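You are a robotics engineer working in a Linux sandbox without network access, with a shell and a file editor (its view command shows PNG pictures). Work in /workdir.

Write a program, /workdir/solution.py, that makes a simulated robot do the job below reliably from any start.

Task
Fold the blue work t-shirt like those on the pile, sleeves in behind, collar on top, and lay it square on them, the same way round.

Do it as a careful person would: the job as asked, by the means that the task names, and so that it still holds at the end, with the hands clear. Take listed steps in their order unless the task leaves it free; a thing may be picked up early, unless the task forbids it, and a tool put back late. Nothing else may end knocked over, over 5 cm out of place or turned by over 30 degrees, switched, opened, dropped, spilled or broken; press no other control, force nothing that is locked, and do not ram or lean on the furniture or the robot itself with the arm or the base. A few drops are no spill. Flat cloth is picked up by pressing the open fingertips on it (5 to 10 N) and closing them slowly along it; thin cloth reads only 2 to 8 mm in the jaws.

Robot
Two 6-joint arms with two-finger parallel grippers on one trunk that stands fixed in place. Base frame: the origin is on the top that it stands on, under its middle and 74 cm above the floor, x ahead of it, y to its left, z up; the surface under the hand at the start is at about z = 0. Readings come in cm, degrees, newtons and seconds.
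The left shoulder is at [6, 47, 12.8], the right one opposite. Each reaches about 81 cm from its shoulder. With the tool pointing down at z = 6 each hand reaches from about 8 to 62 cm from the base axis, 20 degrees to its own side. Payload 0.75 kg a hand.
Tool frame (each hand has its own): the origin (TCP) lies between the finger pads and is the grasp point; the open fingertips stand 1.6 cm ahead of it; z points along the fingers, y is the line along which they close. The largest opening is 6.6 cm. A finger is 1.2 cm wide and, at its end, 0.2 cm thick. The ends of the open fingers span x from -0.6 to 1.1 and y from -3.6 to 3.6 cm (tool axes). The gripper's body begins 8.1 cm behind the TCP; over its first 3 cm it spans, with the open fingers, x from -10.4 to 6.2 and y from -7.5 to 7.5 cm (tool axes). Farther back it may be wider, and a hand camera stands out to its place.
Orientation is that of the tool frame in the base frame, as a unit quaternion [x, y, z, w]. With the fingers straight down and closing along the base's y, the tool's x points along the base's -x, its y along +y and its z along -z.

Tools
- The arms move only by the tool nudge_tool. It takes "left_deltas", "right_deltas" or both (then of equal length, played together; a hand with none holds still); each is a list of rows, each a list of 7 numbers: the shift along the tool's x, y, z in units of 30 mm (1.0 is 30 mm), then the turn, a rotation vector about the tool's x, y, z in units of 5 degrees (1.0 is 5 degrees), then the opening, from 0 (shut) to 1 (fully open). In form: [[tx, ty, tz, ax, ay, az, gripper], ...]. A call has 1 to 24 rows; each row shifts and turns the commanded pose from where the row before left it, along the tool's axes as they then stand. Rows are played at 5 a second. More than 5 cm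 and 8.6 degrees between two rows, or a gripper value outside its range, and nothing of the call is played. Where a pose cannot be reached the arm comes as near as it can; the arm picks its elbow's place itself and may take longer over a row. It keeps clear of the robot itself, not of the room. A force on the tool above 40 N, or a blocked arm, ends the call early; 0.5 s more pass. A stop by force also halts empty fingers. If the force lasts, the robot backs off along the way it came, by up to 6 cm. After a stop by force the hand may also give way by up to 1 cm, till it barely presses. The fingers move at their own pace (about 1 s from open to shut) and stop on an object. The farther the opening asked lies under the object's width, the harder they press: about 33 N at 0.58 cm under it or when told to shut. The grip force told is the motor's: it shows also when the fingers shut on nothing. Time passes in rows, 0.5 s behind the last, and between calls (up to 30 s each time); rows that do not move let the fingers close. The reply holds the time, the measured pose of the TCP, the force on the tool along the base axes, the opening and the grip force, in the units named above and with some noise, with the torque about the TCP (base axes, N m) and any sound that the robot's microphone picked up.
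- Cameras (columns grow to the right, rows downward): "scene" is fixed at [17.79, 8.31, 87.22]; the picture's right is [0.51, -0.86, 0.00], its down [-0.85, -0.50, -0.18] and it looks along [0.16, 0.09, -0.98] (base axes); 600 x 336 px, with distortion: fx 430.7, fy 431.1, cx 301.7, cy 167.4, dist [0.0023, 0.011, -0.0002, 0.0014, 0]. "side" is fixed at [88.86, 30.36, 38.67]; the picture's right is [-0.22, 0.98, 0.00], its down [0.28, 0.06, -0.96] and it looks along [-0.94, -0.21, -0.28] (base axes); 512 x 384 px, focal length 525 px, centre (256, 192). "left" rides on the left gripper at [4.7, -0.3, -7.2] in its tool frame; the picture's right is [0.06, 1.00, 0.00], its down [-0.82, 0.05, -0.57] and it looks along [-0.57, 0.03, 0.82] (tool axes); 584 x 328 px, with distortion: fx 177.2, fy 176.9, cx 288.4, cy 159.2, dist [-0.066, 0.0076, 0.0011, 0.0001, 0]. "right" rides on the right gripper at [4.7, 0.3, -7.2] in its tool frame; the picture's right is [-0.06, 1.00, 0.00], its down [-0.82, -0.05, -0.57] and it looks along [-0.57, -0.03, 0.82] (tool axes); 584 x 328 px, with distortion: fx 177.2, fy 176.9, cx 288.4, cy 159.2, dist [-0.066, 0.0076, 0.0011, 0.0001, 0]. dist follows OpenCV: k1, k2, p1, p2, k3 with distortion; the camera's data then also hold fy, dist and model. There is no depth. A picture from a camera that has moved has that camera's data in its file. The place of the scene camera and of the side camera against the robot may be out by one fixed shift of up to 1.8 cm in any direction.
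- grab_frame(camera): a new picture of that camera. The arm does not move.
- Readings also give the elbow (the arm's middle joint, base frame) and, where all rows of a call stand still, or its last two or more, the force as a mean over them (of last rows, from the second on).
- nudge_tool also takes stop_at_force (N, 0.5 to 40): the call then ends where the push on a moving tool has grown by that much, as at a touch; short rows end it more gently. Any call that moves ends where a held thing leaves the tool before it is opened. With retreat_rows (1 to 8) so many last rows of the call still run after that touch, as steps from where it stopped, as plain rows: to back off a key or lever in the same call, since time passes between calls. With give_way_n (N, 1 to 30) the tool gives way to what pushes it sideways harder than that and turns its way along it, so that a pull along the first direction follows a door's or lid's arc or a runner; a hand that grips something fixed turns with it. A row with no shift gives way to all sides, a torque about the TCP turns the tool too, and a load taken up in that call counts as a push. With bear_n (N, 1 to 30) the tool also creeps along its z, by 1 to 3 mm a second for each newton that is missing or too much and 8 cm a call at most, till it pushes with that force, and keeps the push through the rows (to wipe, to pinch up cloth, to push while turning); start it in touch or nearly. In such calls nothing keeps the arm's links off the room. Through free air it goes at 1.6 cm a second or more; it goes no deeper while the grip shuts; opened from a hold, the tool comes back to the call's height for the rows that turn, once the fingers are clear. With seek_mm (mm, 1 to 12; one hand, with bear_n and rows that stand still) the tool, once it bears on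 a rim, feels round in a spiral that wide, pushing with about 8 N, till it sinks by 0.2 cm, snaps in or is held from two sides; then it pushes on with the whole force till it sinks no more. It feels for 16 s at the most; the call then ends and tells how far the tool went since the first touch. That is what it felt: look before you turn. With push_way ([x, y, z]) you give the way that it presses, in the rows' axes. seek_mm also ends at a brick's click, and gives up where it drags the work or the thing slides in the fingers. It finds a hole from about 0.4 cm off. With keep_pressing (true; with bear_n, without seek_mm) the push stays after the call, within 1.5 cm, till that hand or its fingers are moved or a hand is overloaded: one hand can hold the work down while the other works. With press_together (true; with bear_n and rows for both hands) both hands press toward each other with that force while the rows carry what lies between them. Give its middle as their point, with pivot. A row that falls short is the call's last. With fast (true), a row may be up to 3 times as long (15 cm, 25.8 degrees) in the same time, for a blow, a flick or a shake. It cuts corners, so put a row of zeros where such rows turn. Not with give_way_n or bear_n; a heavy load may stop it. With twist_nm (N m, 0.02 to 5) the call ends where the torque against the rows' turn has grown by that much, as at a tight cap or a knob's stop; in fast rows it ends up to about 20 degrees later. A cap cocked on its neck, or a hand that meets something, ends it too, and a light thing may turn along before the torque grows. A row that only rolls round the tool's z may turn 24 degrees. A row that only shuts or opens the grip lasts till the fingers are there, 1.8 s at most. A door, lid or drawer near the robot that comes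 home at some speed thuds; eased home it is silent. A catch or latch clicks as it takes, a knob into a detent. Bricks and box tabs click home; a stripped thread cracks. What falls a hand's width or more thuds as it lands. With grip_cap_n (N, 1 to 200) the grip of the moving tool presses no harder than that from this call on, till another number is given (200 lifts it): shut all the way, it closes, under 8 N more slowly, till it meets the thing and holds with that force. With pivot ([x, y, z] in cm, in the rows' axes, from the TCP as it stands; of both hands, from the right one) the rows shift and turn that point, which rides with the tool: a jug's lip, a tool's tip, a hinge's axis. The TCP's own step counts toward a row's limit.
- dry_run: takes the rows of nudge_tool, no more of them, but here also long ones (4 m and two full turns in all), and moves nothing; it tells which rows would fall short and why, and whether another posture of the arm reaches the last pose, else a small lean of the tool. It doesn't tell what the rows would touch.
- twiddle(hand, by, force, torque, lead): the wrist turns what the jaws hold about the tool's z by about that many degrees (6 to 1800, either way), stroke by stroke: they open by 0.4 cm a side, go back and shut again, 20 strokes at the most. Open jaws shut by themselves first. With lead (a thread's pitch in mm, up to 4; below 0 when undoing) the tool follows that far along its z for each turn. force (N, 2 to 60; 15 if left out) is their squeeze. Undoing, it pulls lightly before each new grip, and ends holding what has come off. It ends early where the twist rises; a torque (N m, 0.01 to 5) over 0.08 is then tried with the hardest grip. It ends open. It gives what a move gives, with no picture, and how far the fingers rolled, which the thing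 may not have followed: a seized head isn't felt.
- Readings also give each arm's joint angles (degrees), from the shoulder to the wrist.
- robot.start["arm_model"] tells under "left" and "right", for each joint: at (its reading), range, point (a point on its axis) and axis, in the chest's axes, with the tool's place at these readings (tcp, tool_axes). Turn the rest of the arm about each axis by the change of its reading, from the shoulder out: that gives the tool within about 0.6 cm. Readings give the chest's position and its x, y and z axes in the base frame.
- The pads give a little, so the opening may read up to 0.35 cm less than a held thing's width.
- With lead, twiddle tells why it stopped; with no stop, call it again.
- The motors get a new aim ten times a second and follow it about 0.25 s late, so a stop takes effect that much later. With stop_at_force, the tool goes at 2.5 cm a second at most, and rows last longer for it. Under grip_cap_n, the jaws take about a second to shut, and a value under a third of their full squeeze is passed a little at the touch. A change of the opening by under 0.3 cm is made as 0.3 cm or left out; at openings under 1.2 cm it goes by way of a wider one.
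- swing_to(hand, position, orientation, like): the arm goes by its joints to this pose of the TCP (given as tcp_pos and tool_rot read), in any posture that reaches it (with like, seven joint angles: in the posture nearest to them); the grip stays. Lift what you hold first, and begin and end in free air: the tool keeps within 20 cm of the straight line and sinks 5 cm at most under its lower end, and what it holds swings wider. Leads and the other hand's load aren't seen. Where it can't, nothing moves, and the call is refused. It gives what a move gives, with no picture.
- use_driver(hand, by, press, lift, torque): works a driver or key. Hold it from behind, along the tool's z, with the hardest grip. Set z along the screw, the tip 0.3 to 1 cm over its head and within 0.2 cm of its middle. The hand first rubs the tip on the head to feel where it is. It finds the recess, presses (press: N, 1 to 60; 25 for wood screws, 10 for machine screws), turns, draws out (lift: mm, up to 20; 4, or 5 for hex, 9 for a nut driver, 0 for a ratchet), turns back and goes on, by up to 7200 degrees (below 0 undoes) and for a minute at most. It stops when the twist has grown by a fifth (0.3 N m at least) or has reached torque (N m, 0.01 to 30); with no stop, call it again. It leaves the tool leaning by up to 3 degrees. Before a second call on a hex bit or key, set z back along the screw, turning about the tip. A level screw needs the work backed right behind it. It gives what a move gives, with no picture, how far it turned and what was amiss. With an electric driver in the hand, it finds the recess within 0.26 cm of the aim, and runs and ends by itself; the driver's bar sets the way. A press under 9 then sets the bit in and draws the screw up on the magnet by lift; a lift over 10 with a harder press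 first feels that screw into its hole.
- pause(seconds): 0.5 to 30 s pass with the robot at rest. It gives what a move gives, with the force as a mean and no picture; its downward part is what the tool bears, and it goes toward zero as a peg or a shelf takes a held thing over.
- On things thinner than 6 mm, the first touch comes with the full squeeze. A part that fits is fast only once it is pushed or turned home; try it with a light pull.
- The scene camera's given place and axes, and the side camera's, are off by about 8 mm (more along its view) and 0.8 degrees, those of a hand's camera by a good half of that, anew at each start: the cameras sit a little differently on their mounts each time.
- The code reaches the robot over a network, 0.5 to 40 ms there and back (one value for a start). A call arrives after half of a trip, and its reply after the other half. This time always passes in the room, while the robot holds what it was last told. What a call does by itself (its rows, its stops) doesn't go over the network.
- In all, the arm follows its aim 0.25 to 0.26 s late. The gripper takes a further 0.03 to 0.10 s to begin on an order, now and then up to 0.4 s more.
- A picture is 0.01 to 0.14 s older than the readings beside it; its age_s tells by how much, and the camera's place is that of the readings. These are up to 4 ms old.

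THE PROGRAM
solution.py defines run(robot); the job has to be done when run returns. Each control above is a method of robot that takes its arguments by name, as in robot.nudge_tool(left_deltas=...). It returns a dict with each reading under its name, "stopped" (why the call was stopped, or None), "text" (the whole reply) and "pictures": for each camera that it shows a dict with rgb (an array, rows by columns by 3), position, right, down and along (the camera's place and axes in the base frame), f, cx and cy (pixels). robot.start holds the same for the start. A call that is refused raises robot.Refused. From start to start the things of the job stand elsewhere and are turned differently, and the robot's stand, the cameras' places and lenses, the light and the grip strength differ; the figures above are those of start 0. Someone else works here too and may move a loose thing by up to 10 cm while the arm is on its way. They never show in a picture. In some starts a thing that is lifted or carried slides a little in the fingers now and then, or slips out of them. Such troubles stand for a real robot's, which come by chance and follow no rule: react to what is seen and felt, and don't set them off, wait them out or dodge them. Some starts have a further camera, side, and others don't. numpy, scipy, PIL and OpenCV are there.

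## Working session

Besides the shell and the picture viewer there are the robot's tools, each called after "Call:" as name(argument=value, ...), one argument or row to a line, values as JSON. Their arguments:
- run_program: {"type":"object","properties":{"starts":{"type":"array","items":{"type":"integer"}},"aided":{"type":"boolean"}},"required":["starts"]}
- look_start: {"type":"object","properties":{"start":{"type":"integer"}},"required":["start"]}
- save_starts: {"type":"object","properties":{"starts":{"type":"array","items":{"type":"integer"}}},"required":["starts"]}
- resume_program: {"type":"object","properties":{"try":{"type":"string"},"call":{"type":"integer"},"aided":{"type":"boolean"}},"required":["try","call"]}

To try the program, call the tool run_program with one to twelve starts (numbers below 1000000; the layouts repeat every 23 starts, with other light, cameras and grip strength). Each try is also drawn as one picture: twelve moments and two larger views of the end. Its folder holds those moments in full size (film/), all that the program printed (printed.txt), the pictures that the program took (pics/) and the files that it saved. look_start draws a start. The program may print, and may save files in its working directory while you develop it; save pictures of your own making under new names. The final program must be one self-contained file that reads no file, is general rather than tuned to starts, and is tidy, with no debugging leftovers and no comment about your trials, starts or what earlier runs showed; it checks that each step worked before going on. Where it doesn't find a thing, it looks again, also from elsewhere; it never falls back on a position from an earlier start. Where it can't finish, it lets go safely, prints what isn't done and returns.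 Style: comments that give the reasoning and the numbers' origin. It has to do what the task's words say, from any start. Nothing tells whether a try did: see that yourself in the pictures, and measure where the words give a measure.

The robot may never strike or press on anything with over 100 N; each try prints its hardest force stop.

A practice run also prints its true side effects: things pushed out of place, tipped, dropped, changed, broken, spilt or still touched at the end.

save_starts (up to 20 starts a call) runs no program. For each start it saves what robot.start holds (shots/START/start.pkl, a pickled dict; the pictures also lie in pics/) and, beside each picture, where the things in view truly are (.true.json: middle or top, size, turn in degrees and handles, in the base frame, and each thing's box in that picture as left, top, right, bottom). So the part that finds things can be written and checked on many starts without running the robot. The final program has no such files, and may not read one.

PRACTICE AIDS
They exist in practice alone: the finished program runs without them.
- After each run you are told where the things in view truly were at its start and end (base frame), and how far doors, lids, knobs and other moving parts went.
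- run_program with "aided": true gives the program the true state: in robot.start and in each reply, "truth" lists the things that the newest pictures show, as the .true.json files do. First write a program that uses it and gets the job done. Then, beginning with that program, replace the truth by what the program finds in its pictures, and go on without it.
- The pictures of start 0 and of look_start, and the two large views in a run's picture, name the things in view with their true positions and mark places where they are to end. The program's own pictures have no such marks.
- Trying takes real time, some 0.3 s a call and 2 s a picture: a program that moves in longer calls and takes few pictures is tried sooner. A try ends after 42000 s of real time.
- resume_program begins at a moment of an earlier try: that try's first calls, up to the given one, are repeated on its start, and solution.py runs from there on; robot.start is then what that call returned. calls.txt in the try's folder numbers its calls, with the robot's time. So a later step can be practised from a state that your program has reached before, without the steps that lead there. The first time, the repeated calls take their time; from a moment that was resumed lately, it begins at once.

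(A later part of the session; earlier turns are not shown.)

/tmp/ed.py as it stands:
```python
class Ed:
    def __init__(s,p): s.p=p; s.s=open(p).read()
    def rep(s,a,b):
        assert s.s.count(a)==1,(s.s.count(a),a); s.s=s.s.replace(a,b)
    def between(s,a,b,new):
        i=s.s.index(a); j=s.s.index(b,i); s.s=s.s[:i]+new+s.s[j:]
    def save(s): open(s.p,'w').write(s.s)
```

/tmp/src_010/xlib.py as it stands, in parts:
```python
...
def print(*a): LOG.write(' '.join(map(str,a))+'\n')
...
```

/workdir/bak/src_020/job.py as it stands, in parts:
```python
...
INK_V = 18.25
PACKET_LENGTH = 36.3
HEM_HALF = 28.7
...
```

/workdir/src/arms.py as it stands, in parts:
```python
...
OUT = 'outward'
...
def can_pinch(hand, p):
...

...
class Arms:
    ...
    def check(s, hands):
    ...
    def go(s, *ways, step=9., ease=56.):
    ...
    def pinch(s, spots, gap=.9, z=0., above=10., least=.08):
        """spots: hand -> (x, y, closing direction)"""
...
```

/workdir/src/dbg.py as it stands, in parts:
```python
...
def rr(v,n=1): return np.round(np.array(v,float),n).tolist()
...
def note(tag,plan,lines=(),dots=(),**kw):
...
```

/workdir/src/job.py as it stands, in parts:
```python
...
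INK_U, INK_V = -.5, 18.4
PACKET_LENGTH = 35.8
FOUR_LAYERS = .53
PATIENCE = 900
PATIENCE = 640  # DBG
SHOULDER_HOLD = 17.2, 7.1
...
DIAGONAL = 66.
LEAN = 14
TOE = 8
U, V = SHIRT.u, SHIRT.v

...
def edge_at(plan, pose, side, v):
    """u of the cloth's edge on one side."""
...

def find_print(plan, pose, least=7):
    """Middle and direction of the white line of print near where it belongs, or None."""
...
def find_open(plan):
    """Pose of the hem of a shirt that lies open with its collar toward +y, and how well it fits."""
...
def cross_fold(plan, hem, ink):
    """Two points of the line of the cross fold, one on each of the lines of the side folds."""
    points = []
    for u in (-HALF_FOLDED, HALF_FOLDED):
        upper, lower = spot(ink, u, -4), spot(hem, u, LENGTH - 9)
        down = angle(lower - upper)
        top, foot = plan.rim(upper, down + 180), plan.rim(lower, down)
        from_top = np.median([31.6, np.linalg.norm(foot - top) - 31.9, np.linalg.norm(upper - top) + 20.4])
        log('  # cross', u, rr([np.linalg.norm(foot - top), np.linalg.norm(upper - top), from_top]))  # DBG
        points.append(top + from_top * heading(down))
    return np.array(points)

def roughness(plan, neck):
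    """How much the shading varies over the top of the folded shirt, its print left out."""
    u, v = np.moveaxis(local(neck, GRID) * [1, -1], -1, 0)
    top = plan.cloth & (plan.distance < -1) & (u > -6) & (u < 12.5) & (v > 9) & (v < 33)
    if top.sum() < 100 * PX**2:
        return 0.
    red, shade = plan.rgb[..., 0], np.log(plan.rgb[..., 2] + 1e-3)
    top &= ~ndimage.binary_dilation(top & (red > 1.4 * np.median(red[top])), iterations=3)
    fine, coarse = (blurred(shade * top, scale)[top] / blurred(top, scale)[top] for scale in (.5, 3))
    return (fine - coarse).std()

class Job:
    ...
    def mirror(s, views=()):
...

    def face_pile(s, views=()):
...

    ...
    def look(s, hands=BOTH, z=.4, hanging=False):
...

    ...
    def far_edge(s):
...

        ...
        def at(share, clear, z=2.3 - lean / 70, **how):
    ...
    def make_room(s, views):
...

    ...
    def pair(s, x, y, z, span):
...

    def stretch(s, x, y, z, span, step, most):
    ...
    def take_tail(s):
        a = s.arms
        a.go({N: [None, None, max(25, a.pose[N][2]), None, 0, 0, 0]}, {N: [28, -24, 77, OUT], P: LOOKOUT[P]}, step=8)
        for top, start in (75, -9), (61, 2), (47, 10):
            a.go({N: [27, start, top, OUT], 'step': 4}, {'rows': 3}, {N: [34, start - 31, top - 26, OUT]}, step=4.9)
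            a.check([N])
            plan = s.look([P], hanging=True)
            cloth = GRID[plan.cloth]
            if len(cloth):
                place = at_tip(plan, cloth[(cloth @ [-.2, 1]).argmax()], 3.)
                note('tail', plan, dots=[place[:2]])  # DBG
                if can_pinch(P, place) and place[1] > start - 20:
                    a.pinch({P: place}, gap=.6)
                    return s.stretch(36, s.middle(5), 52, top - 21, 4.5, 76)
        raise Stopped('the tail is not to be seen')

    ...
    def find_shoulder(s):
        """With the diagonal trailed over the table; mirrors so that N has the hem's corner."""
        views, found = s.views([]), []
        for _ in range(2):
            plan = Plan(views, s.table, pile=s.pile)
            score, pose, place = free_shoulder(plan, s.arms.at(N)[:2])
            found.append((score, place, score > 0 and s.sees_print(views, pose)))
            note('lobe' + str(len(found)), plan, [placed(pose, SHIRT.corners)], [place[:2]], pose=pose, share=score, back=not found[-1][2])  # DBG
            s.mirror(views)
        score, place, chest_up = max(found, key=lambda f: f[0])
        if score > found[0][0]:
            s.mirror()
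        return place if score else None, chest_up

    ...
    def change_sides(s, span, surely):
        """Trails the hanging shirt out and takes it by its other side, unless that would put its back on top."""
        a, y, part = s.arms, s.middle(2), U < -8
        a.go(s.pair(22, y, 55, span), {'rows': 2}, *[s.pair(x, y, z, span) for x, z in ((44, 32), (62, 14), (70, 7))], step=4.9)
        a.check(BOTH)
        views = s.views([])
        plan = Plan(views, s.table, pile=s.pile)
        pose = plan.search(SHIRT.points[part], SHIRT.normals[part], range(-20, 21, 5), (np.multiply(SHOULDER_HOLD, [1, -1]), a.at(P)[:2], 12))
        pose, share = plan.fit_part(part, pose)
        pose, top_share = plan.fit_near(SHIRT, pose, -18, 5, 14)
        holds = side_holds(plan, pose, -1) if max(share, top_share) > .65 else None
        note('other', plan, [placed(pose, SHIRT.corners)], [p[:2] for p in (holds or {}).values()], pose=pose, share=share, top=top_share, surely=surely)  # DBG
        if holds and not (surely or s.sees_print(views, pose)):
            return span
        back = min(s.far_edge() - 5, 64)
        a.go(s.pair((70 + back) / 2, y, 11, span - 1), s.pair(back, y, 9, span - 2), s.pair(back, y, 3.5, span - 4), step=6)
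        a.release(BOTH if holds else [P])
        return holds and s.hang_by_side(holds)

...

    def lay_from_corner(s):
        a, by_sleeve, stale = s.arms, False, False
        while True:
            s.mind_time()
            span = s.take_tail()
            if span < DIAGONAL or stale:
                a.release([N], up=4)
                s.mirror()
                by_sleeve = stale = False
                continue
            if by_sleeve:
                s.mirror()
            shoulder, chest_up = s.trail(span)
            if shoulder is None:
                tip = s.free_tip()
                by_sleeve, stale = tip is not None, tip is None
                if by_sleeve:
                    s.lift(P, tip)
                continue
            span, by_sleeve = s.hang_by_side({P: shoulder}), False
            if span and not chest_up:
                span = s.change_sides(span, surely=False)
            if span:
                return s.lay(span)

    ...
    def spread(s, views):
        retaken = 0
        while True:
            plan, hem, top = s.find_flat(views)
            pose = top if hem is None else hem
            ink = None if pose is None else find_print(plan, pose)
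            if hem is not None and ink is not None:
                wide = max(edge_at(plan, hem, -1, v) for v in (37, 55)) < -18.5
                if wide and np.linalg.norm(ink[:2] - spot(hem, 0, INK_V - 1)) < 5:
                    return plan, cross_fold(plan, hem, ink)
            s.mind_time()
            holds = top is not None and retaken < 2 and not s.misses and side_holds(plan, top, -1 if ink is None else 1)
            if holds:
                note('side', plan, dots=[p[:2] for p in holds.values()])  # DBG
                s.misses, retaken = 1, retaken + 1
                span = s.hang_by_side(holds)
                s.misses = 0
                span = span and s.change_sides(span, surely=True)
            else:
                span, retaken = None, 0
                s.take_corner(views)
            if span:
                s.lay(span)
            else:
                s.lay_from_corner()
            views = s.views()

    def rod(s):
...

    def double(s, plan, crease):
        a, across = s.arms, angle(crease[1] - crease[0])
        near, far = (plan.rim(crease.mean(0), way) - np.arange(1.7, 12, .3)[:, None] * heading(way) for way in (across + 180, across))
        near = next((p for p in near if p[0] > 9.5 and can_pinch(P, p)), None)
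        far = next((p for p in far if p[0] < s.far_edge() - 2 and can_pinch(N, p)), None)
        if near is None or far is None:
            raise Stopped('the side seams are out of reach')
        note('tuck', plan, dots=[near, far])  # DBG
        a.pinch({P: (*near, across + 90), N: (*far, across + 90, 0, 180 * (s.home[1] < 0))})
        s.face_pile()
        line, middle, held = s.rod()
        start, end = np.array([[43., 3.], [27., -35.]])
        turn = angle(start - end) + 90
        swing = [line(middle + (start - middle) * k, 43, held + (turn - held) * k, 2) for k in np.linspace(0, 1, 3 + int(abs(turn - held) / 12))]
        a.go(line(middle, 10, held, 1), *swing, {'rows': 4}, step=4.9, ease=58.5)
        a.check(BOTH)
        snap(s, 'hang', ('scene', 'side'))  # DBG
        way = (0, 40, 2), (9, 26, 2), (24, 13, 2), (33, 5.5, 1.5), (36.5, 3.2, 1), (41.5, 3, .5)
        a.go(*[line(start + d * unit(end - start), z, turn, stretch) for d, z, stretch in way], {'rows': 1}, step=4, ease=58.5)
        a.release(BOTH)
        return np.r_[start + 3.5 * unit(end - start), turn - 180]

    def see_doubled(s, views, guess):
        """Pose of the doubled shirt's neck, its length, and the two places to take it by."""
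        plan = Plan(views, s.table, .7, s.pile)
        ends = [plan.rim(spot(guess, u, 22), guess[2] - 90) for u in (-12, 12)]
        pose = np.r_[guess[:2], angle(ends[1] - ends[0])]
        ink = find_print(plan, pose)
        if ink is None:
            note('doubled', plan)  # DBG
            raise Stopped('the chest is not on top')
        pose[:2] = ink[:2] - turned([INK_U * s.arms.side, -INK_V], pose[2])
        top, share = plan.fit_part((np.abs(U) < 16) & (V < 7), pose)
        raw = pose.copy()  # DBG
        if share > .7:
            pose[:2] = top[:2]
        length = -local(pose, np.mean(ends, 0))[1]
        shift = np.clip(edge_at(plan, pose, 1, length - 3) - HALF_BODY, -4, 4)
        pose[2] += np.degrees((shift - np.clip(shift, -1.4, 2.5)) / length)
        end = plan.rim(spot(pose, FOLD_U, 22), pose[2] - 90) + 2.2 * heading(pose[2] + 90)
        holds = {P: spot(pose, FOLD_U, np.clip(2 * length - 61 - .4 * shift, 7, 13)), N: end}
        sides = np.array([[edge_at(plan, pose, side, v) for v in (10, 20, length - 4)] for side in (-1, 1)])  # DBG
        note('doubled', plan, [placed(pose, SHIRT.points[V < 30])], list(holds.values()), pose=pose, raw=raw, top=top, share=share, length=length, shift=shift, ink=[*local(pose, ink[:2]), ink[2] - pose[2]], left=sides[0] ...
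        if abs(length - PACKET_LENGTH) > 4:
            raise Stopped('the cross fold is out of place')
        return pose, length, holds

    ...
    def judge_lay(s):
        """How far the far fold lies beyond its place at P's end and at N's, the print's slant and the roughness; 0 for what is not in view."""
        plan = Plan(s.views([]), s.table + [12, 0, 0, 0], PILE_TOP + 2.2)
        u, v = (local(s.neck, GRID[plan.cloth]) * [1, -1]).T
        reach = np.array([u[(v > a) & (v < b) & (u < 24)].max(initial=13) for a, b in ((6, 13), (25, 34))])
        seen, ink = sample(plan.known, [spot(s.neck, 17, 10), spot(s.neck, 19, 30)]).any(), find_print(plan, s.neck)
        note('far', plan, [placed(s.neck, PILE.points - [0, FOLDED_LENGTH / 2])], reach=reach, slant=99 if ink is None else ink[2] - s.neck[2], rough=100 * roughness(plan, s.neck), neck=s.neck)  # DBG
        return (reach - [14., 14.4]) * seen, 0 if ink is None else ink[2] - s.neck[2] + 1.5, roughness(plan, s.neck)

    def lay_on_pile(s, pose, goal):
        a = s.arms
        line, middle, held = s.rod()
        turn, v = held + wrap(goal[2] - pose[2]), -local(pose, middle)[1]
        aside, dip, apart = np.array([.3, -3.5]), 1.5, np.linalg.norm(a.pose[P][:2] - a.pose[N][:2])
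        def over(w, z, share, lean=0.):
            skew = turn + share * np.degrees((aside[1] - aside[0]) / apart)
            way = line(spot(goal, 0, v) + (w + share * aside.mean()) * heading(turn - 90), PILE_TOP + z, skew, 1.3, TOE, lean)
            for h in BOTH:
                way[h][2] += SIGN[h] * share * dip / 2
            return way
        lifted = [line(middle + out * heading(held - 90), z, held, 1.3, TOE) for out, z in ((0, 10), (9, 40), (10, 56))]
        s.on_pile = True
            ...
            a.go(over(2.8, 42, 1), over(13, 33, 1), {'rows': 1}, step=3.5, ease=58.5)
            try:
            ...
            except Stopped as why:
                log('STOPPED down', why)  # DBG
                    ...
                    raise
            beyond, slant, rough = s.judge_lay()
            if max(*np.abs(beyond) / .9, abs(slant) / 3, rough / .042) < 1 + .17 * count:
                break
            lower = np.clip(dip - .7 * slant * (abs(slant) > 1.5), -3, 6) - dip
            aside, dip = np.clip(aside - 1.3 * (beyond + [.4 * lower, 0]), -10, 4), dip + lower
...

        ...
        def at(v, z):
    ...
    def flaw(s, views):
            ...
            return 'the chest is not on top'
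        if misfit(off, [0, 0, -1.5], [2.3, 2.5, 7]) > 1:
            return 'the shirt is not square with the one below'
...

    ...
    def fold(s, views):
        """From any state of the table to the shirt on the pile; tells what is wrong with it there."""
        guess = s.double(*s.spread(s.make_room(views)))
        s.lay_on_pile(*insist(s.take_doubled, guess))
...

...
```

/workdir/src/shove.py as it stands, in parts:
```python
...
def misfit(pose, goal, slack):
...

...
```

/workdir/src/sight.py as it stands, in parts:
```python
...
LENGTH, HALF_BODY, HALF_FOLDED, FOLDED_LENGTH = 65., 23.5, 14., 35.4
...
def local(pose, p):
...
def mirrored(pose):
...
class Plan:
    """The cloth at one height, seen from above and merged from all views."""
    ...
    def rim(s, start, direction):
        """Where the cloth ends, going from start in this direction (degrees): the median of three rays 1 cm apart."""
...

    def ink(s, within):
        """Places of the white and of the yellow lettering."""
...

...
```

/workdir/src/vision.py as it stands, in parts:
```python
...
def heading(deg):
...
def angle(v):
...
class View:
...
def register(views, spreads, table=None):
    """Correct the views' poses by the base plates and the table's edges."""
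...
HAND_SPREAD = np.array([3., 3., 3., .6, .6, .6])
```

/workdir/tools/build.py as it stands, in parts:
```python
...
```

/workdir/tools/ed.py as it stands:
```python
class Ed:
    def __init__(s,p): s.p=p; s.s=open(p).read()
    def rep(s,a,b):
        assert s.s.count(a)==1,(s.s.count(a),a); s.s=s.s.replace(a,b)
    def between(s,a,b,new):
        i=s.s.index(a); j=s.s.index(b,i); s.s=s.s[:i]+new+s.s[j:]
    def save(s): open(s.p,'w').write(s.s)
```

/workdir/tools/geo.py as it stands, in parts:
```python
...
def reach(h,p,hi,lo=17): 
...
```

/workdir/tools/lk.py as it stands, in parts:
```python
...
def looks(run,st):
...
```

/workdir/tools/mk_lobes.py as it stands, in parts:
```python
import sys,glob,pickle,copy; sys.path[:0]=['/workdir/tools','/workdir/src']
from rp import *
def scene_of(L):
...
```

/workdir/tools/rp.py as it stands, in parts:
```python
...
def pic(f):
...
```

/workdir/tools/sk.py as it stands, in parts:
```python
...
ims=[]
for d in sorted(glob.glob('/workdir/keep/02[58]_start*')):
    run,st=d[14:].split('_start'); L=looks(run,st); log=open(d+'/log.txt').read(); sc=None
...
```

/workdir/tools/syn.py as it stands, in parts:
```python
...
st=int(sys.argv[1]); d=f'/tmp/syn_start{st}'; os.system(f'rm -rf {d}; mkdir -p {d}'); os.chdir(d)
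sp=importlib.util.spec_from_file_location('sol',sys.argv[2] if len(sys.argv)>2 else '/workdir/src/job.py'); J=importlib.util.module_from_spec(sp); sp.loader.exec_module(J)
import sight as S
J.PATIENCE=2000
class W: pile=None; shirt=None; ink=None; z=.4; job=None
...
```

View /workdir/out/a.png

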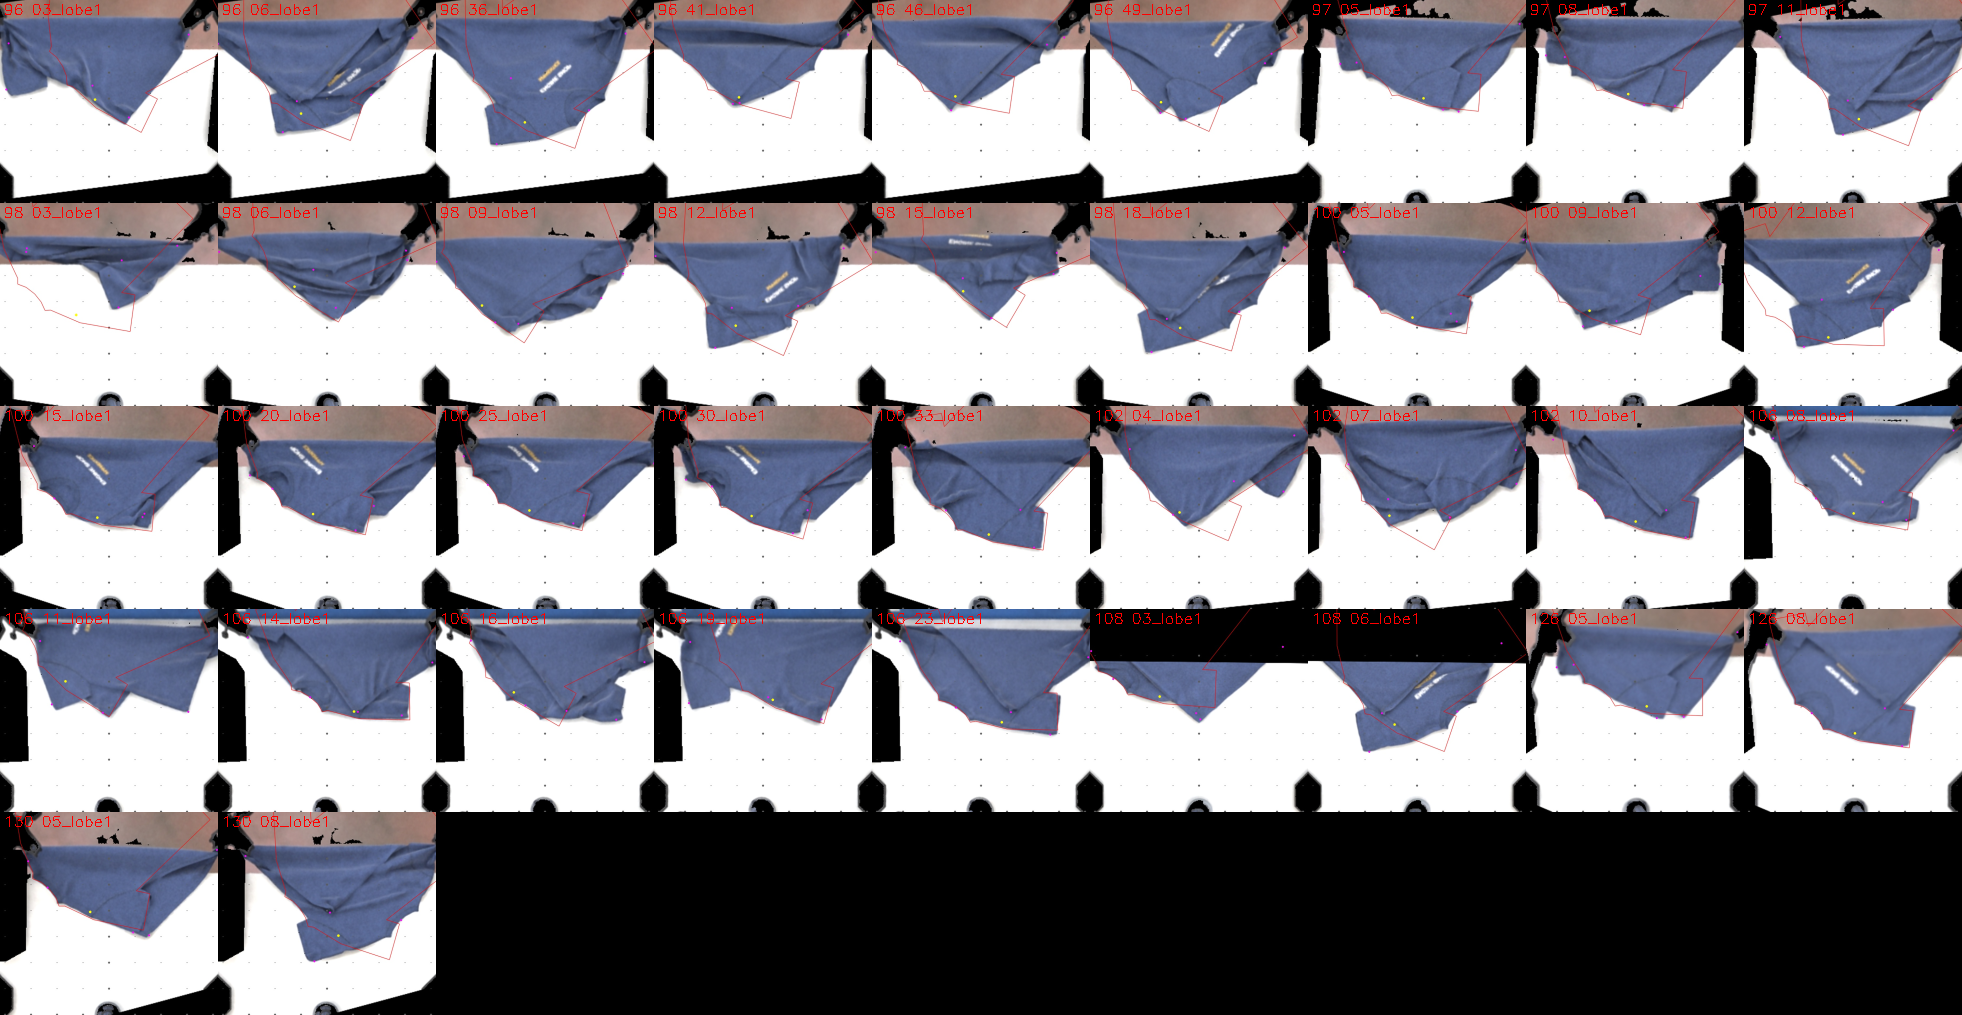

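```bash
cd /workdir; cat > /tmp/e.py <<'E'
import sys; sys.path.insert(0,'/workdir/tools')
from ed import Ed
e=Ed('/workdir/src/job.py')
# 1 far edge
e.rep("""            plan = Plan(views, s.table, pile=s.pile)
            hem, hem_share, top, top_share = find_open(plan)""","""            plan = Plan(views, s.table + [3, 0, 0, 0], pile=s.pile)
            hem, hem_share, top, top_share = find_open(plan)""")
# 2 seams
e.rep("def roughness(plan, neck):",'''def seam_holds(plan, crease, far_edge):
    """Where to take the two side seams on the line of the cross fold; None if one is out of reach."""
    across, insets = angle(crease[1] - crease[0]), np.arange(1.7, 9, .3)[:, None]
    middle = crease.mean(0)
    ends = [middle + min(np.linalg.norm(plan.rim(middle, way) - middle), HALF_BODY + 3) * heading(way) for way in (across + 180, across)]
    near = [p for p in ends[0] + insets * heading(across) if p[0] > 9.5 and can_pinch(P, p)]
    far = [p for p in ends[1] - insets * heading(across) if p[0] < far_edge - 2 and can_pinch(N, p)]
    return {P: (*near[0], across + 90), N: (*far[0], across + 90)} if near and far else None

def roughness(plan, neck):''')
e.rep("""                    return plan, cross_fold(plan, hem, ink)
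""","""                    seams = seam_holds(plan, cross_fold(plan, hem, ink), s.far_edge())
                    if seams:
                        note('tuck', plan, dots=[p[:2] for p in seams.values()])  # DBG
                        return seams
""")
e.between("    def double(s, plan, crease):","        s.face_pile()\n        line, middle","""    def double(s, seams):
        a = s.arms
        a.pinch({P: seams[P], N: (*seams[N], 0, 180 * (s.home[1] < 0))})
""")
e.rep("s.double(*s.spread(s.make_room(views)))","s.double(s.spread(s.make_room(views)))")
# 3 change_sides
e.rep("""        a, y, part = s.arms, s.middle(2), U < -8
        a.go(s.pair(22, y, 55, span), {'rows': 2}, *[s.pair(x, y, z, span) for x, z in ((44, 32), (62, 14), (70, 7))], step=4.9)
""","""        a, y, part, far = s.arms, s.middle(2), U < -8, min(s.far_edge() + 2, 65)
        low = max(7, 71 - far)
        a.go(s.pair(19, y, 53, span), {'rows': 2}, *[s.pair(x, y, z, span) for x, z in ((41, 31), (far - 5, low + 5), (far, low))], step=4.9)
""")
e.rep("(np.multiply(SHOULDER_HOLD, [1, -1]), a.at(P)[:2], 12))","(np.multiply(SHOULDER_HOLD, [1, -1]), a.at(P)[:2] + [low / 2, 0], 12))")
e.rep("""        back = min(s.far_edge() - 5, 64)
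        a.go(s.pair((70 + back) / 2, y, 11, span - 1), s.pair(back, y, 9, span - 2), s.pair(back, y, 3.5, span - 4), step=6)
""","""        back = min(s.far_edge() - 7, 59)
        a.go(s.pair(back + 1, y, low + 3, span - 2), s.pair(back, y, 3.5, span - 4), step=6)
""")
# 4 tail
e.between("        for top, start in (75, -9)","            a.check([N])\n            plan = s.look([P], hanging=True)\n            cloth","""        for (start, top), *way in TAIL_WAYS:
            a.go({N: [27, start, top, OUT], 'step': 4}, {'rows': 3}, *[{N: [*p, OUT]} for p in way], step=4.9)
""")
e.rep("place[1] > start - 20:","place[1] > start - 22:")
e.rep("LEAN = 14\n","""LEAN = 14
TAIL_WAYS = ((-9, 75), (34, -40, 49)), ((7, 60), (30, -5, 44), (34, -43, 28)), ((10, 47), (34, -21, 21))
""")
e.rep("s.stretch(36, s.middle(5), 52, top - 21, 4.5, 76)","s.stretch(36, s.middle(5), 52, top - 21, 4.5, 76)")
# 5 stale
e.rep("""    def lay_from_corner(s):
        a, by_sleeve, stale = s.arms, False, False
""","""    def lay_from_corner(s, stale=False):
        a, by_sleeve = s.arms, False
""")
e.rep("""            else:
                s.lay_from_corner()
            views = s.views()""","""            else:
                s.lay_from_corner(stale=pose is not None)
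            views = s.views()""")
# 6
e.rep("np.median([31.6, np.linalg.norm(foot - top) - 31.9, np.linalg.norm(upper - top) + 20.4])","np.median([32.1, np.linalg.norm(foot - top) - 31.4, np.linalg.norm(upper - top) + 20.9])")
e.rep("        pose[2] += np.degrees((shift - np.clip(shift, -1.4, 2.5)) / length)\n","        pose[2] += np.median([0, ink[2] - pose[2], np.degrees((shift - np.clip(shift, -1.4, 2.5)) / length)])\n")
e.rep("abs(length - PACKET_LENGTH) > 4:","abs(length - PACKET_LENGTH) > 2.3:")
e.rep("PACKET_LENGTH = 35.8","PACKET_LENGTH = 36.")
e.rep("ink[2] - s.neck[2] + 1.5, rough","ink[2] - s.neck[2] + 2.3, rough")
e.rep("np.array([.3, -3.5]), 1.5,","np.array([.2, -3.6]), 1.,")
e.rep("abs(slant) / 3, rough / .042)","abs(slant) / 4.2, rough / .044)")
e.rep("np.clip(dip - .7 * slant * (abs(slant) > 1.5), -3, 6) - dip","np.clip(dip - .4 * slant * (abs(slant) > 2), 0, 5) - dip")
e.rep("misfit(off, [0, 0, -1.5], [2.3, 2.5, 7])","misfit(off, [0, 0, -1], [2.3, 2.5, 7])")
e.rep("PATIENCE = 640  # DBG","PATIENCE = 700  # DBG")
e.save()
E
python /tmp/e.py; grep -n "top - 21\|start - 2" src/job.py; cat > /tmp/t.py <<'E'
import sys,pickle,numpy as np,re,glob
sys.path[:0]=['/workdir/tools','/workdir/src']
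from rp import *
from mk_lobes import scene_of
import os; os.chdir('/tmp')
from job import *
for d in sorted(glob.glob('/workdir/keep/02[58]_start*')):
    run,st=d[14:].split('_start'); L=looks(run,st); sc=None; n=0
    for k,l in enumerate(L):
        if l['tag'] in('tuck','laid','laidb','side') and n<(1 if st=='98' else 4):
            n+=1
            if sc is None: sc,s0=scene_of(L)
            Vs=[View(pic(f),l['side']) for f in l['files'].values()]; Vs[0].pos,Vs[0].axes=sc.pos,sc.axes
            if l['side']!=s0: Vs[0].mirror()
            register(Vs[1:],np.array([HAND_SPREAD]*2),l['table'])
            tb,pl=l['table'],l['pile']; best=None
            for m in range(2):
                p=Plan(Vs,tb+[3,0,0,0],pile=pl); hem,hs,top,ts=find_open(p)
                if best is None or hs+ts>best[0]: best=hs+ts,p,hem,hs,ts
                for v in Vs: v.mirror()
                tb,pl=tb[[0,1,3,2]],mirrored(pl)
            _,p,hem,hs,ts=best; ink=find_print(p,hem)
            if ink is None: print(run,st,k,l['tag'],'no ink',round(hs,2),round(ts,2)); continue
            sm=seam_holds(p,cross_fold(p,hem,ink),np.nan_to_num(tb[0],nan=70))
            print(run,st,k,l['tag'],round(tb[0]),round(hs,2),round(ts,2),rr(local(hem,ink[:2])),rr([edge_at(p,hem,-1,v) for v in (37,55)]),sm and rr(list(sm.values())))
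E
python /tmp/t.py
```

```text
306:                if can_pinch(P, place) and place[1] > start - 22:
308:                    return s.stretch(36, s.middle(5), 52, top - 21, 4.5, 76)
025 69 6 tuck 59 1.0 1.0 [-0.9, -18.2] [-20.6, -21.6] [[11.8, -1.4, 89.4], [52.7, -1.8, 89.4]]
025 70 8 tuck 60 1.0 1.0 [-1.6, -17.1] [-20.2, -21.1] [[13.6, 0.8, 93.8], [53.5, 3.4, 93.8]]Traceback (most recent call last):
  File "/tmp/t.py", line 25, in <module>
    print(run,st,k,l['tag'],round(tb[0]),round(hs,2),round(ts,2),rr(local(hem,ink[:2])),rr([edge_at(p,hem,-1,v) for v in (37,55)]),sm and rr(list(sm.values())))
                            ~~~~~^^^^^^^
ValueError: cannot convert float NaN to integer
```

```bash
cd /workdir; sed -i 's/round(tb\[0\])/rr(tb[0],0)/' /tmp/t.py; python /tmp/t.py
```

```text
025 69 6 tuck 59.0 1.0 1.0 [-0.9, -18.2] [-20.6, -21.6] [[11.8, -1.4, 89.4], [52.7, -1.8, 89.4]]
025 70 8 tuck 60.0 1.0 1.0 [-1.6, -17.1] [-20.2, -21.1] [[13.6, 0.8, 93.8], [53.5, 3.4, 93.8]]
025 71 7 tuck nan 0.84 1.0 [2.8, -16.5] [-19.0, -21.5] [[11.0, -4.6, 89.2], [52.0, -5.2, 89.2]]
025 71 20 tuck nan 1.0 1.0 [-0.3, -15.7] [-20.1, -21.4] [[12.3, 3.6, 91.9], [52.1, 4.9, 91.9]]
025 72 12 side nan 1.0 1.0 [0.5, -23.8] [-18.8, -19.2] [[12.5, -2.7, 90.9], [52.8, -2.0, 90.9]]
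025 72 14 tuck nan 0.97 0.97 [-0.1, -16.6] [-19.5, -20.6] [[13.2, 1.0, 90.0], [53.2, 1.0, 90.0]]
025 72 24 laid no ink 0.64 0.0
025 76 13 side 59.0 0.88 0.88 [5.5, -20.7] [-14.9, -19.7] [[11.7, 0.4, 84.8], [46.6, -2.7, 84.8]]
025 76 15 tuck 59.0 0.98 0.74 [-0.5, -17.4] [-20.2, -21.6] [[12.0, 1.1, 90.4], [52.0, 1.4, 90.4]]
025 78 9 tuck 59.0 1.0 1.0 [-0.9, -16.6] [-20.9, -22.6] [[12.0, -0.1, 93.9], [53.0, 2.6, 93.9]]
025 78 21 tuck 59.0 1.0 1.0 [-1.2, -16.1] [-21.3, -23.1] [[13.1, 1.2, 89.3], [54.3, 0.7, 89.3]]
025 81 6 tuck nan 0.97 1.0 [-0.5, -17.7] [-20.8, -22.0] [[10.1, -3.8, 88.7], [51.5, -4.7, 88.7]]
025 86 7 tuck 59.0 1.0 1.0 [-0.3, -16.0] [-20.0, -21.4] [[12.9, 0.5, 92.6], [52.5, 2.3, 92.6]]
025 86 32 laid 59.0 1.0 1.0 [-0.5, -16.8] [-15.8, -14.3] [[12.4, 3.8, 81.8], [48.8, -1.5, 81.8]]
025 87 7 tuck nan 0.98 1.0 [-0.3, -17.0] [-21.0, -23.3] [[11.7, -4.5, 91.7], [53.0, -3.3, 91.7]]
025 91 7 tuck 59.0 0.98 1.0 [-1.3, -17.0] [-20.3, -21.2] [[14.0, 0.7, 93.1], [54.2, 2.8, 93.1]]
028 100 16 side 55.0 1.0 0.99 [-1.8, -16.9] [-21.4, -23.5] [[12.3, -1.3, 92.4], [52.5, 0.4, 92.4]]
028 100 21 side 55.0 1.0 0.97 [-1.3, -17.1] [-21.6, -24.5] [[12.6, -2.6, 95.0], [52.5, 0.9, 95.0]]
028 100 26 side 55.0 0.98 0.97 [-0.8, -16.5] [-21.0, -22.8] [[12.8, -2.9, 93.9], [52.6, -0.1, 93.9]]
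028 102 12 tuck 60.0 1.0 1.0 [0.1, -18.4] [-19.6, -22.4] [[12.0, -0.7, 91.7], [50.3, 0.5, 91.7]]
028 106 25 tuck nan 0.95 1.0 [-0.6, -20.8] [-20.3, -22.0] [[12.5, -5.5, 89.2], [52.6, -6.0, 89.2]]
028 108 7 tuck 59.0 1.0 0.97 [-1.8, -16.0] [-20.2, -21.3] [[12.6, 3.0, 90.1], [52.2, 3.0, 90.1]]
028 111 17 side 72.0 0.9 1.0 [6.0, -17.4] [-15.4, -20.2] [[12.5, 2.7, 92.3], [49.5, 4.2, 92.3]]
028 111 19 side 72.0 0.76 0.98 [9.0, -19.0] [-12.2, -17.1] [[12.7, 2.8, 91.5], [49.2, 3.8, 91.5]]
028 112 7 tuck 60.0 0.93 1.0 [-1.8, -16.8] [-19.8, -22.0] [[12.5, 1.2, 91.3], [52.7, 2.1, 91.3]]
028 113 4 tuck 59.0 1.0 1.0 [-0.4, -17.0] [-20.6, -20.7] [[10.3, -1.1, 88.1], [51.5, -2.4, 88.1]]
028 126 9 tuck 60.0 0.95 1.0 [-0.0, -16.8] [-19.1, -20.9] [[13.7, 0.3, 93.3], [53.7, 2.6, 93.3]]
028 96 7 tuck 59.0 1.0 1.0 [2.2, -16.7] [-19.8, -21.5] [[12.2, 1.8, 92.0], [51.0, 3.1, 92.0]]
028 96 37 tuck 59.0 0.98 1.0 [1.4, -18.0] [-19.3, -20.9] [[12.1, -1.2, 92.1], [50.7, 0.2, 92.1]]
028 96 50 tuck 59.0 0.98 1.0 [-0.4, -16.0] [-22.0, -23.3] [[12.0, -0.8, 93.5], [54.2, 1.8, 93.5]]
028 97 13 tuck 60.0 0.88 0.99 [-0.7, -17.0] [-21.2, -21.9] [[13.3, 0.3, 89.3], [54.5, -0.2, 89.3]]
028 98 19 laid 54.0 0.92 0.98 [1.6, -18.6] [-20.8, -23.5] [[12.2, 1.9, 91.8], [52.2, 3.2, 91.8]]
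```

```bash
cd /workdir; python tools/build.py dbg; sed -i 's/^J.PATIENCE=2000/J.PATIENCE=620/' tools/syn.py; (timeout 550 python tools/syn.py 15 /workdir/solution.py 2>&1 | tail -4 | cut -c1-1300); grep -E "STOPPED|Traceback|clipped" /tmp/syn_start15/log.txt | cut -c1-200 | head -20
```

```text
1307 lines
push_pile 1 4; push_pile 2 10; push_pile 3 19; take_corner 1 31; take_tail 1 36; find_shoulder 1 57; free_tip 1 61; take_tail 2 70; find_shoulder 2 90; free_tip 2 94; take_tail 3 95; take_tail 4 113; find_shoulder 3 133; hang_by_side 1 137; change_sides 1 145; lay 1 150; hang_by_side 2 161; change_sides 2 170; hang_by_side 3 178; lay 2 187; double 1 196; push_pile 4 219; push_pile 5 228; push_pile 6 239; lay_on_pile 1 302; judge_lay 1 314; judge_lay 2 325; judge_lay 3 335; judge_lay 4 345; judge_lay 5 356; pat 1 358; flaw 1 369; recover 1 369; take_off_pile 1 371; put_down 1 375; push_pile 7 385; push_pile 8 393; push_pile 9 403; take_corner 2 416; take_tail 5 421; find_shoulder 4 442; hang_by_side 4 446; lay 3 454; double 2 464; push_pile 10 483; push_pile 11 493; push_pile 12 503; lay_on_pile 2 566; judge_lay 6 579; judge_lay 7 589; judge_lay 8 599; judge_lay 9 610; judge_lay 10 620; pat 2 622; flaw 2 633; 
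END 633.2 [37.6784432  27.05919026  0.33271199] [30.6, 16.7, 4.9] 99.0
STOPPED flaw the shirt sticks out over the pile
   clipped N [32.0, 20.0, 55.0] [30.4, 15.9, 52.4]
   clipped N [30.2, 12.7, 58.9] [30.0, 12.0, 58.4]
   clipped N [50.5, 12.7, 38.9] [50.2, 12.3, 38.7]
   clipped N [50.5, 12.7, 38.9] [50.2, 12.3, 38.7]
   clipped N [32.1, 12.6, 58.9] [31.6, 11.5, 58.0]
   clipped N [52.4, 12.6, 38.9] [51.5, 11.5, 38.4]
   clipped N [52.4, 12.6, 38.9] [51.5, 11.5, 38.4]
   clipped N [34.0, 12.6, 58.9] [33.3, 11.2, 57.9]
   clipped N [34.0, 12.6, 56.9] [33.8, 12.1, 56.6]
   clipped N [34.0, 12.6, 56.9] [33.8, 12.1, 56.6]
   clipped N [54.3, 12.6, 38.9] [52.8, 10.8, 38.1]
   clipped N [54.3, 12.6, 38.9] [52.8, 10.8, 38.1]
STOPPED flaw the shirt is not square with the one below
```

Call:
run_program(
  starts=[116,117,118,119,121,122,123,124,128,134,137,153],
  aided=true,
)

```text
start 116: the program ran to its end; ended at 826 s after 425 calls; force stops 1, the hardest at 42 N; side effects: tee pile was pushed out of place; picture: runs/029_start116/film.png
truly, at the start (base frame, cm): blue work t-shirt middle [34.8, -17.4, 4.4], its own corners (two of the hem, then the upper outer ends) [[36.8, -24.1, 0.1], [34.0, -3.2, 0.8], [40.3, -11.4, 0.1], [39.7, -15.3, 0.1]], the middle of its top edge [41.3, -9.6, 0.1], 14% lying open; folded blue t-shirt middle [33.1, 23.7, 4.9], turned 82.0 degrees; folded blue t-shirt middle [31.9, 23.9, 2.9], turned 84.0 degrees; folded blue t-shirt middle [32.6, 24.4, 0.9], turned 81.0 degrees
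truly, at the end (base frame, cm): blue work t-shirt middle [38.7, 24.9, 7.3], its own corners (two of the hem, then the upper outer ends) [[31.4, 38.9, 6.0], [39.9, 35.0, 7.0], [38.3, 22.9, 6.0], [38.3, 26.8, 7.2]], the middle of its top edge [39.2, 44.0, 6.4], 29% lying open; folded blue t-shirt middle [37.6, 25.5, 4.9], turned 0.0 degrees; folded blue t-shirt middle [37.4, 27.9, 2.9], turned 2.0 degrees

start 117: the program ran to its end; ended at 238 s after 141 calls; force stops 1, the hardest at 44 N; side effects: none; picture: runs/029_start117/film.png
truly, at the start (base frame, cm): blue work t-shirt middle [21.3, 22.8, 4.4], its own corners (two of the hem, then the upper outer ends) [[23.9, 29.3, 0.1], [13.4, 11.1, 0.9], [13.3, 21.4, 0.1], [16.2, 24.1, 0.1]], the middle of its top edge [11.5, 20.5, 0.1], 14% lying open; folded blue t-shirt middle [30.1, -15.1, 4.9], turned -106.0 degrees; folded blue t-shirt middle [31.2, -14.7, 2.9], turned -105.0 degrees; folded blue t-shirt middle [30.5, -14.8, 0.9], turned -108.0 degrees
truly, at the end (base frame, cm): blue work t-shirt middle [29.4, -14.8, 7.2], its own corners (two of the hem, then the upper outer ends) [[40.7, -19.0, 6.4], [35.5, -26.5, 7.0], [31.8, -26.9, 8.9], [33.2, -16.8, 6.0]], the middle of its top edge [47.1, -19.2, 6.1], 29% lying open

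start 118: the program ran to its end; ended at 406 s after 204 calls; force stops 0; side effects: none; picture: runs/029_start118/film.png
truly, at the start (base frame, cm): blue work t-shirt middle [23.5, 16.2, 4.4], its own corners (two of the hem, then the upper outer ends) [[25.0, 23.0, 0.1], [17.5, 3.4, 0.9], [15.8, 13.5, 0.1], [18.2, 16.6, 0.1]], the middle of its top edge [14.2, 12.4, 0.1], 14% lying open; folded blue t-shirt middle [31.0, -23.1, 4.9], turned -101.0 degrees; folded blue t-shirt middle [32.1, -23.2, 2.9], turned -100.0 degrees; folded blue t-shirt middle [31.4, -23.4, 0.9], turned -102.0 degrees
truly, at the end (base frame, cm): blue work t-shirt middle [31.4, -22.7, 7.1], its own corners (two of the hem, then the upper outer ends) [[48.0, -20.7, 6.0], [40.5, -31.2, 6.2], [36.8, -22.7, 6.4], [36.3, -26.9, 6.0]], the middle of its top edge [47.1, -28.4, 6.1], 28% lying open; folded blue t-shirt middle [31.9, -22.2, 4.9], turned -106.0 degrees

start 119: the program ran to its end; ended at 260 s after 146 calls; force stops 0; side effects: none; picture: runs/029_start119/film.png
truly, at the start (base frame, cm): blue work t-shirt middle [40.3, 4.9, 4.4], its own corners (two of the hem, then the upper outer ends) [[41.0, -2.0, 0.1], [41.9, 19.0, 0.8], [46.7, 9.9, 0.1], [45.4, 6.1, 0.1]], the middle of its top edge [47.9, 11.5, 0.1], 14% lying open
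truly, at the end (base frame, cm): blue work t-shirt middle [37.4, 53.9, 7.1], its own corners (two of the hem, then the upper outer ends) [[27.4, 47.0, 6.4], [20.6, 61.1, 6.0], [34.0, 51.2, 6.0], [31.1, 50.9, 6.0]], the middle of its top edge [20.1, 50.9, 6.0], 29% lying open; folded blue t-shirt middle [35.7, 53.6, 4.9], turned 100.0 degrees; folded blue t-shirt middle [35.0, 53.0, 2.9], turned 100.0 degrees; folded blue t-shirt middle [35.5, 53.5, 0.9], turned 99.0 degrees

start 121: the program ran to its end; ended at 734 s after 395 calls; force stops 0; side effects: none; picture: runs/029_start121/film.png
truly, at the start (base frame, cm): blue work t-shirt middle [27.3, 21.1, 4.4], its own corners (two of the hem, then the upper outer ends) [[23.9, 15.0, 0.1], [36.7, 31.7, 0.8], [35.4, 21.5, 0.1], [32.2, 19.2, 0.1]], the middle of its top edge [37.3, 22.1, 0.1], 14% lying open
truly, at the end (base frame, cm): blue work t-shirt middle [31.6, 70.4, 7.1], its own corners (two of the hem, then the upper outer ends) [[17.5, 67.7, 6.4], [18.7, 80.1, 6.0], [25.2, 69.6, 6.0], [28.2, 71.2, 6.6]], the middle of its top edge [14.9, 72.6, 6.1], 29% lying open; folded blue t-shirt middle [31.5, 71.3, 4.9], turned 82.0 degrees; folded blue t-shirt middle [30.2, 71.4, 2.9], turned 82.0 degrees; folded blue t-shirt middle [30.2, 71.6, 0.9], turned 81.0 degrees

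start 122: the program ran to its end; ended at 636 s after 339 calls; force stops 0; side effects: none; picture: runs/029_start122/film.png
truly, at the start (base frame, cm): blue work t-shirt middle [35.7, -14.6, 4.4], its own corners (two of the hem, then the upper outer ends) [[37.1, -21.4, 0.1], [35.9, -0.4, 0.8], [41.6, -9.0, 0.1], [40.7, -12.8, 0.1]], the middle of its top edge [42.7, -7.3, 0.1], 14% lying open; folded blue t-shirt middle [35.5, 34.5, 4.9], turned 102.0 degrees; folded blue t-shirt middle [34.7, 33.7, 2.9], turned 103.0 degrees; folded blue t-shirt middle [35.1, 34.1, 0.9], turned 100.0 degrees
truly, at the end (base frame, cm): blue work t-shirt middle [36.0, 32.7, 7.0], its own corners (two of the hem, then the upper outer ends) [[24.9, 21.9, 7.6], [21.6, 39.4, 6.0], [33.8, 29.7, 6.0], [30.0, 30.2, 6.0]], the middle of its top edge [18.6, 30.5, 6.1], 30% lying open; folded blue t-shirt middle [34.2, 33.3, 4.9], turned 96.0 degrees; folded blue t-shirt middle [32.7, 32.0, 2.9], turned 98.0 degrees; folded blue t-shirt middle [32.9, 32.2, 0.9], turned 96.0 degrees

start 123: the program ran to its end; ended at 275 s after 151 calls; force stops 0; side effects: none; picture: runs/029_start123/film.png
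truly, at the start (base frame, cm): blue work t-shirt middle [28.5, -20.9, 4.4], its own corners (two of the hem, then the upper outer ends) [[26.8, -27.7, 0.1], [34.8, -8.3, 0.9], [36.2, -18.5, 0.1], [33.7, -21.5, 0.1]], the middle of its top edge [37.9, -17.4, 0.1], 14% lying open; folded blue t-shirt middle [28.7, 15.9, 4.9], turned 82.0 degrees; folded blue t-shirt middle [27.5, 16.1, 2.9], turned 83.0 degrees; folded blue t-shirt middle [28.2, 16.5, 0.9], turned 81.0 degrees
truly, at the end (base frame, cm): blue work t-shirt middle [31.6, 14.0, 7.1], its own corners (two of the hem, then the upper outer ends) [[18.2, 10.7, 6.6], [18.2, 21.9, 6.0], [25.7, 13.0, 6.0], [26.2, 14.8, 6.8]], the middle of its top edge [13.0, 15.6, 6.1], 29% lying open

start 124: the program ran to its end; ended at 225 s after 123 calls; force stops 0; side effects: none; picture: runs/029_start124/film.png
truly, at the start (base frame, cm): blue work t-shirt middle [36.6, -12.4, 4.4], its own corners (two of the hem, then the upper outer ends) [[37.0, -19.4, 0.1], [39.0, 1.5, 0.8], [43.3, -7.8, 0.1], [41.8, -11.5, 0.1]], the middle of its top edge [44.7, -6.3, 0.1], 14% lying open; folded blue t-shirt middle [30.0, 20.6, 4.9], turned 73.0 degrees; folded blue t-shirt middle [28.9, 20.1, 2.9], turned 74.0 degrees; folded blue t-shirt middle [29.7, 20.3, 0.9], turned 72.0 degrees
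truly, at the end (base frame, cm): blue work t-shirt middle [32.0, 18.9, 7.0], its own corners (two of the hem, then the upper outer ends) [[16.8, 18.2, 6.3], [20.7, 27.7, 6.4], [31.8, 17.0, 6.0], [25.2, 21.9, 6.1]], the middle of its top edge [15.5, 26.1, 6.1], 30% lying open

start 128: the program ran to its end; ended at 737 s after 365 calls; force stops 0; side effects: tee pile was pushed out of place; picture: runs/029_start128/film.png
truly, at the start (base frame, cm): blue work t-shirt middle [40.6, -16.0, 4.4], its own corners (two of the hem, then the upper outer ends) [[41.9, -22.9, 0.1], [41.3, -1.9, 0.9], [46.7, -10.6, 0.1], [45.7, -14.4, 0.1]], the middle of its top edge [47.8, -8.9, 0.1], 14% lying open; folded blue t-shirt middle [34.8, 21.8, 4.9], turned 102.0 degrees; folded blue t-shirt middle [34.1, 21.0, 2.9], turned 103.0 degrees; folded blue t-shirt middle [34.4, 21.5, 0.9], turned 101.0 degrees
truly, at the end (base frame, cm): blue work t-shirt middle [31.2, 4.2, 0.6], its own corners (two of the hem, then the upper outer ends) [[15.7, -30.0, 0.2], [42.6, -26.1, 0.3], [63.1, 16.6, -1.5], [24.8, 22.2, 1.0]], the middle of its top edge [30.0, 33.6, 0.2], 77% lying open; folded blue t-shirt middle [41.2, 53.9, 4.9], turned 87.0 degrees; folded blue t-shirt middle [39.5, 53.2, 2.9], turned 88.0 degrees; folded blue t-shirt middle [40.1, 54.0, 0.9], turned 86.0 degrees

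start 134: the program ran to its end; ended at 258 s after 143 calls; force stops 0; side effects: none; picture: runs/029_start134/film.png
truly, at the start (base frame, cm): blue work t-shirt middle [23.8, 19.5, 4.4], its own corners (two of the hem, then the upper outer ends) [[27.2, 25.6, 0.1], [14.3, 9.0, 0.8], [15.7, 19.2, 0.1], [18.9, 21.5, 0.1]], the middle of its top edge [13.8, 18.6, 0.1], 14% lying open; folded blue t-shirt middle [27.6, -17.6, 4.9], turned -92.0 degrees; folded blue t-shirt middle [28.9, -17.0, 2.9], turned -91.0 degrees; folded blue t-shirt middle [28.3, -18.0, 0.9], turned -93.0 degrees
truly, at the end (base frame, cm): blue work t-shirt middle [25.2, -17.7, 7.4], its own corners (two of the hem, then the upper outer ends) [[34.2, -18.0, 7.6], [35.8, -21.2, 6.2], [34.6, -28.4, 8.1], [33.0, -20.8, 6.0]], the middle of its top edge [42.5, -14.8, 6.1], 27% lying open

start 137: the program ran to its end; ended at 366 s after 184 calls; force stops 0; side effects: none; picture: runs/029_start137/film.png
truly, at the start (base frame, cm): blue work t-shirt middle [34.6, -17.4, 4.4], its own corners (two of the hem, then the upper outer ends) [[36.5, -24.1, 0.1], [33.6, -3.2, 0.8], [40.0, -11.3, 0.1], [39.4, -15.2, 0.1]], the middle of its top edge [40.9, -9.5, 0.1], 14% lying open; folded blue t-shirt middle [33.9, 20.2, 4.9], turned 77.0 degrees; folded blue t-shirt middle [32.7, 20.1, 2.9], turned 78.0 degrees; folded blue t-shirt middle [33.4, 20.3, 0.9], turned 76.0 degrees
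truly, at the end (base frame, cm): blue work t-shirt middle [34.6, 17.7, 7.1], its own corners (two of the hem, then the upper outer ends) [[20.7, 16.8, 6.4], [26.1, 27.1, 6.3], [30.4, 15.6, 6.0], [28.1, 18.3, 6.0]], the middle of its top edge [19.8, 23.5, 6.0], 29% lying open

start 153: the program ran to its end; ended at 712 s after 378 calls; force stops 1, the hardest at 40 N; side effects: none; picture: runs/029_start153/film.png
truly, at the start (base frame, cm): blue work t-shirt middle [36.2, -24.2, 4.4], its own corners (two of the hem, then the upper outer ends) [[37.8, -31.0, 0.1], [36.1, -10.0, 0.8], [42.0, -18.5, 0.1], [41.2, -22.3, 0.1]], the middle of its top edge [43.0, -16.8, 0.1], 14% lying open; folded blue t-shirt middle [30.6, 16.7, 4.9], turned 99.0 degrees; folded blue t-shirt middle [29.7, 15.5, 2.9], turned 100.0 degrees; folded blue t-shirt middle [30.1, 15.9, 0.9], turned 97.0 degrees
truly, at the end (base frame, cm): blue work t-shirt middle [34.4, 16.0, 7.4], its own corners (two of the hem, then the upper outer ends) [[25.2, 12.0, 6.0], [29.8, 18.7, 7.2], [28.8, 12.4, 6.0], [29.9, 14.3, 6.6]], the middle of its top edge [16.7, 16.5, 6.2], 27% lying open
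```

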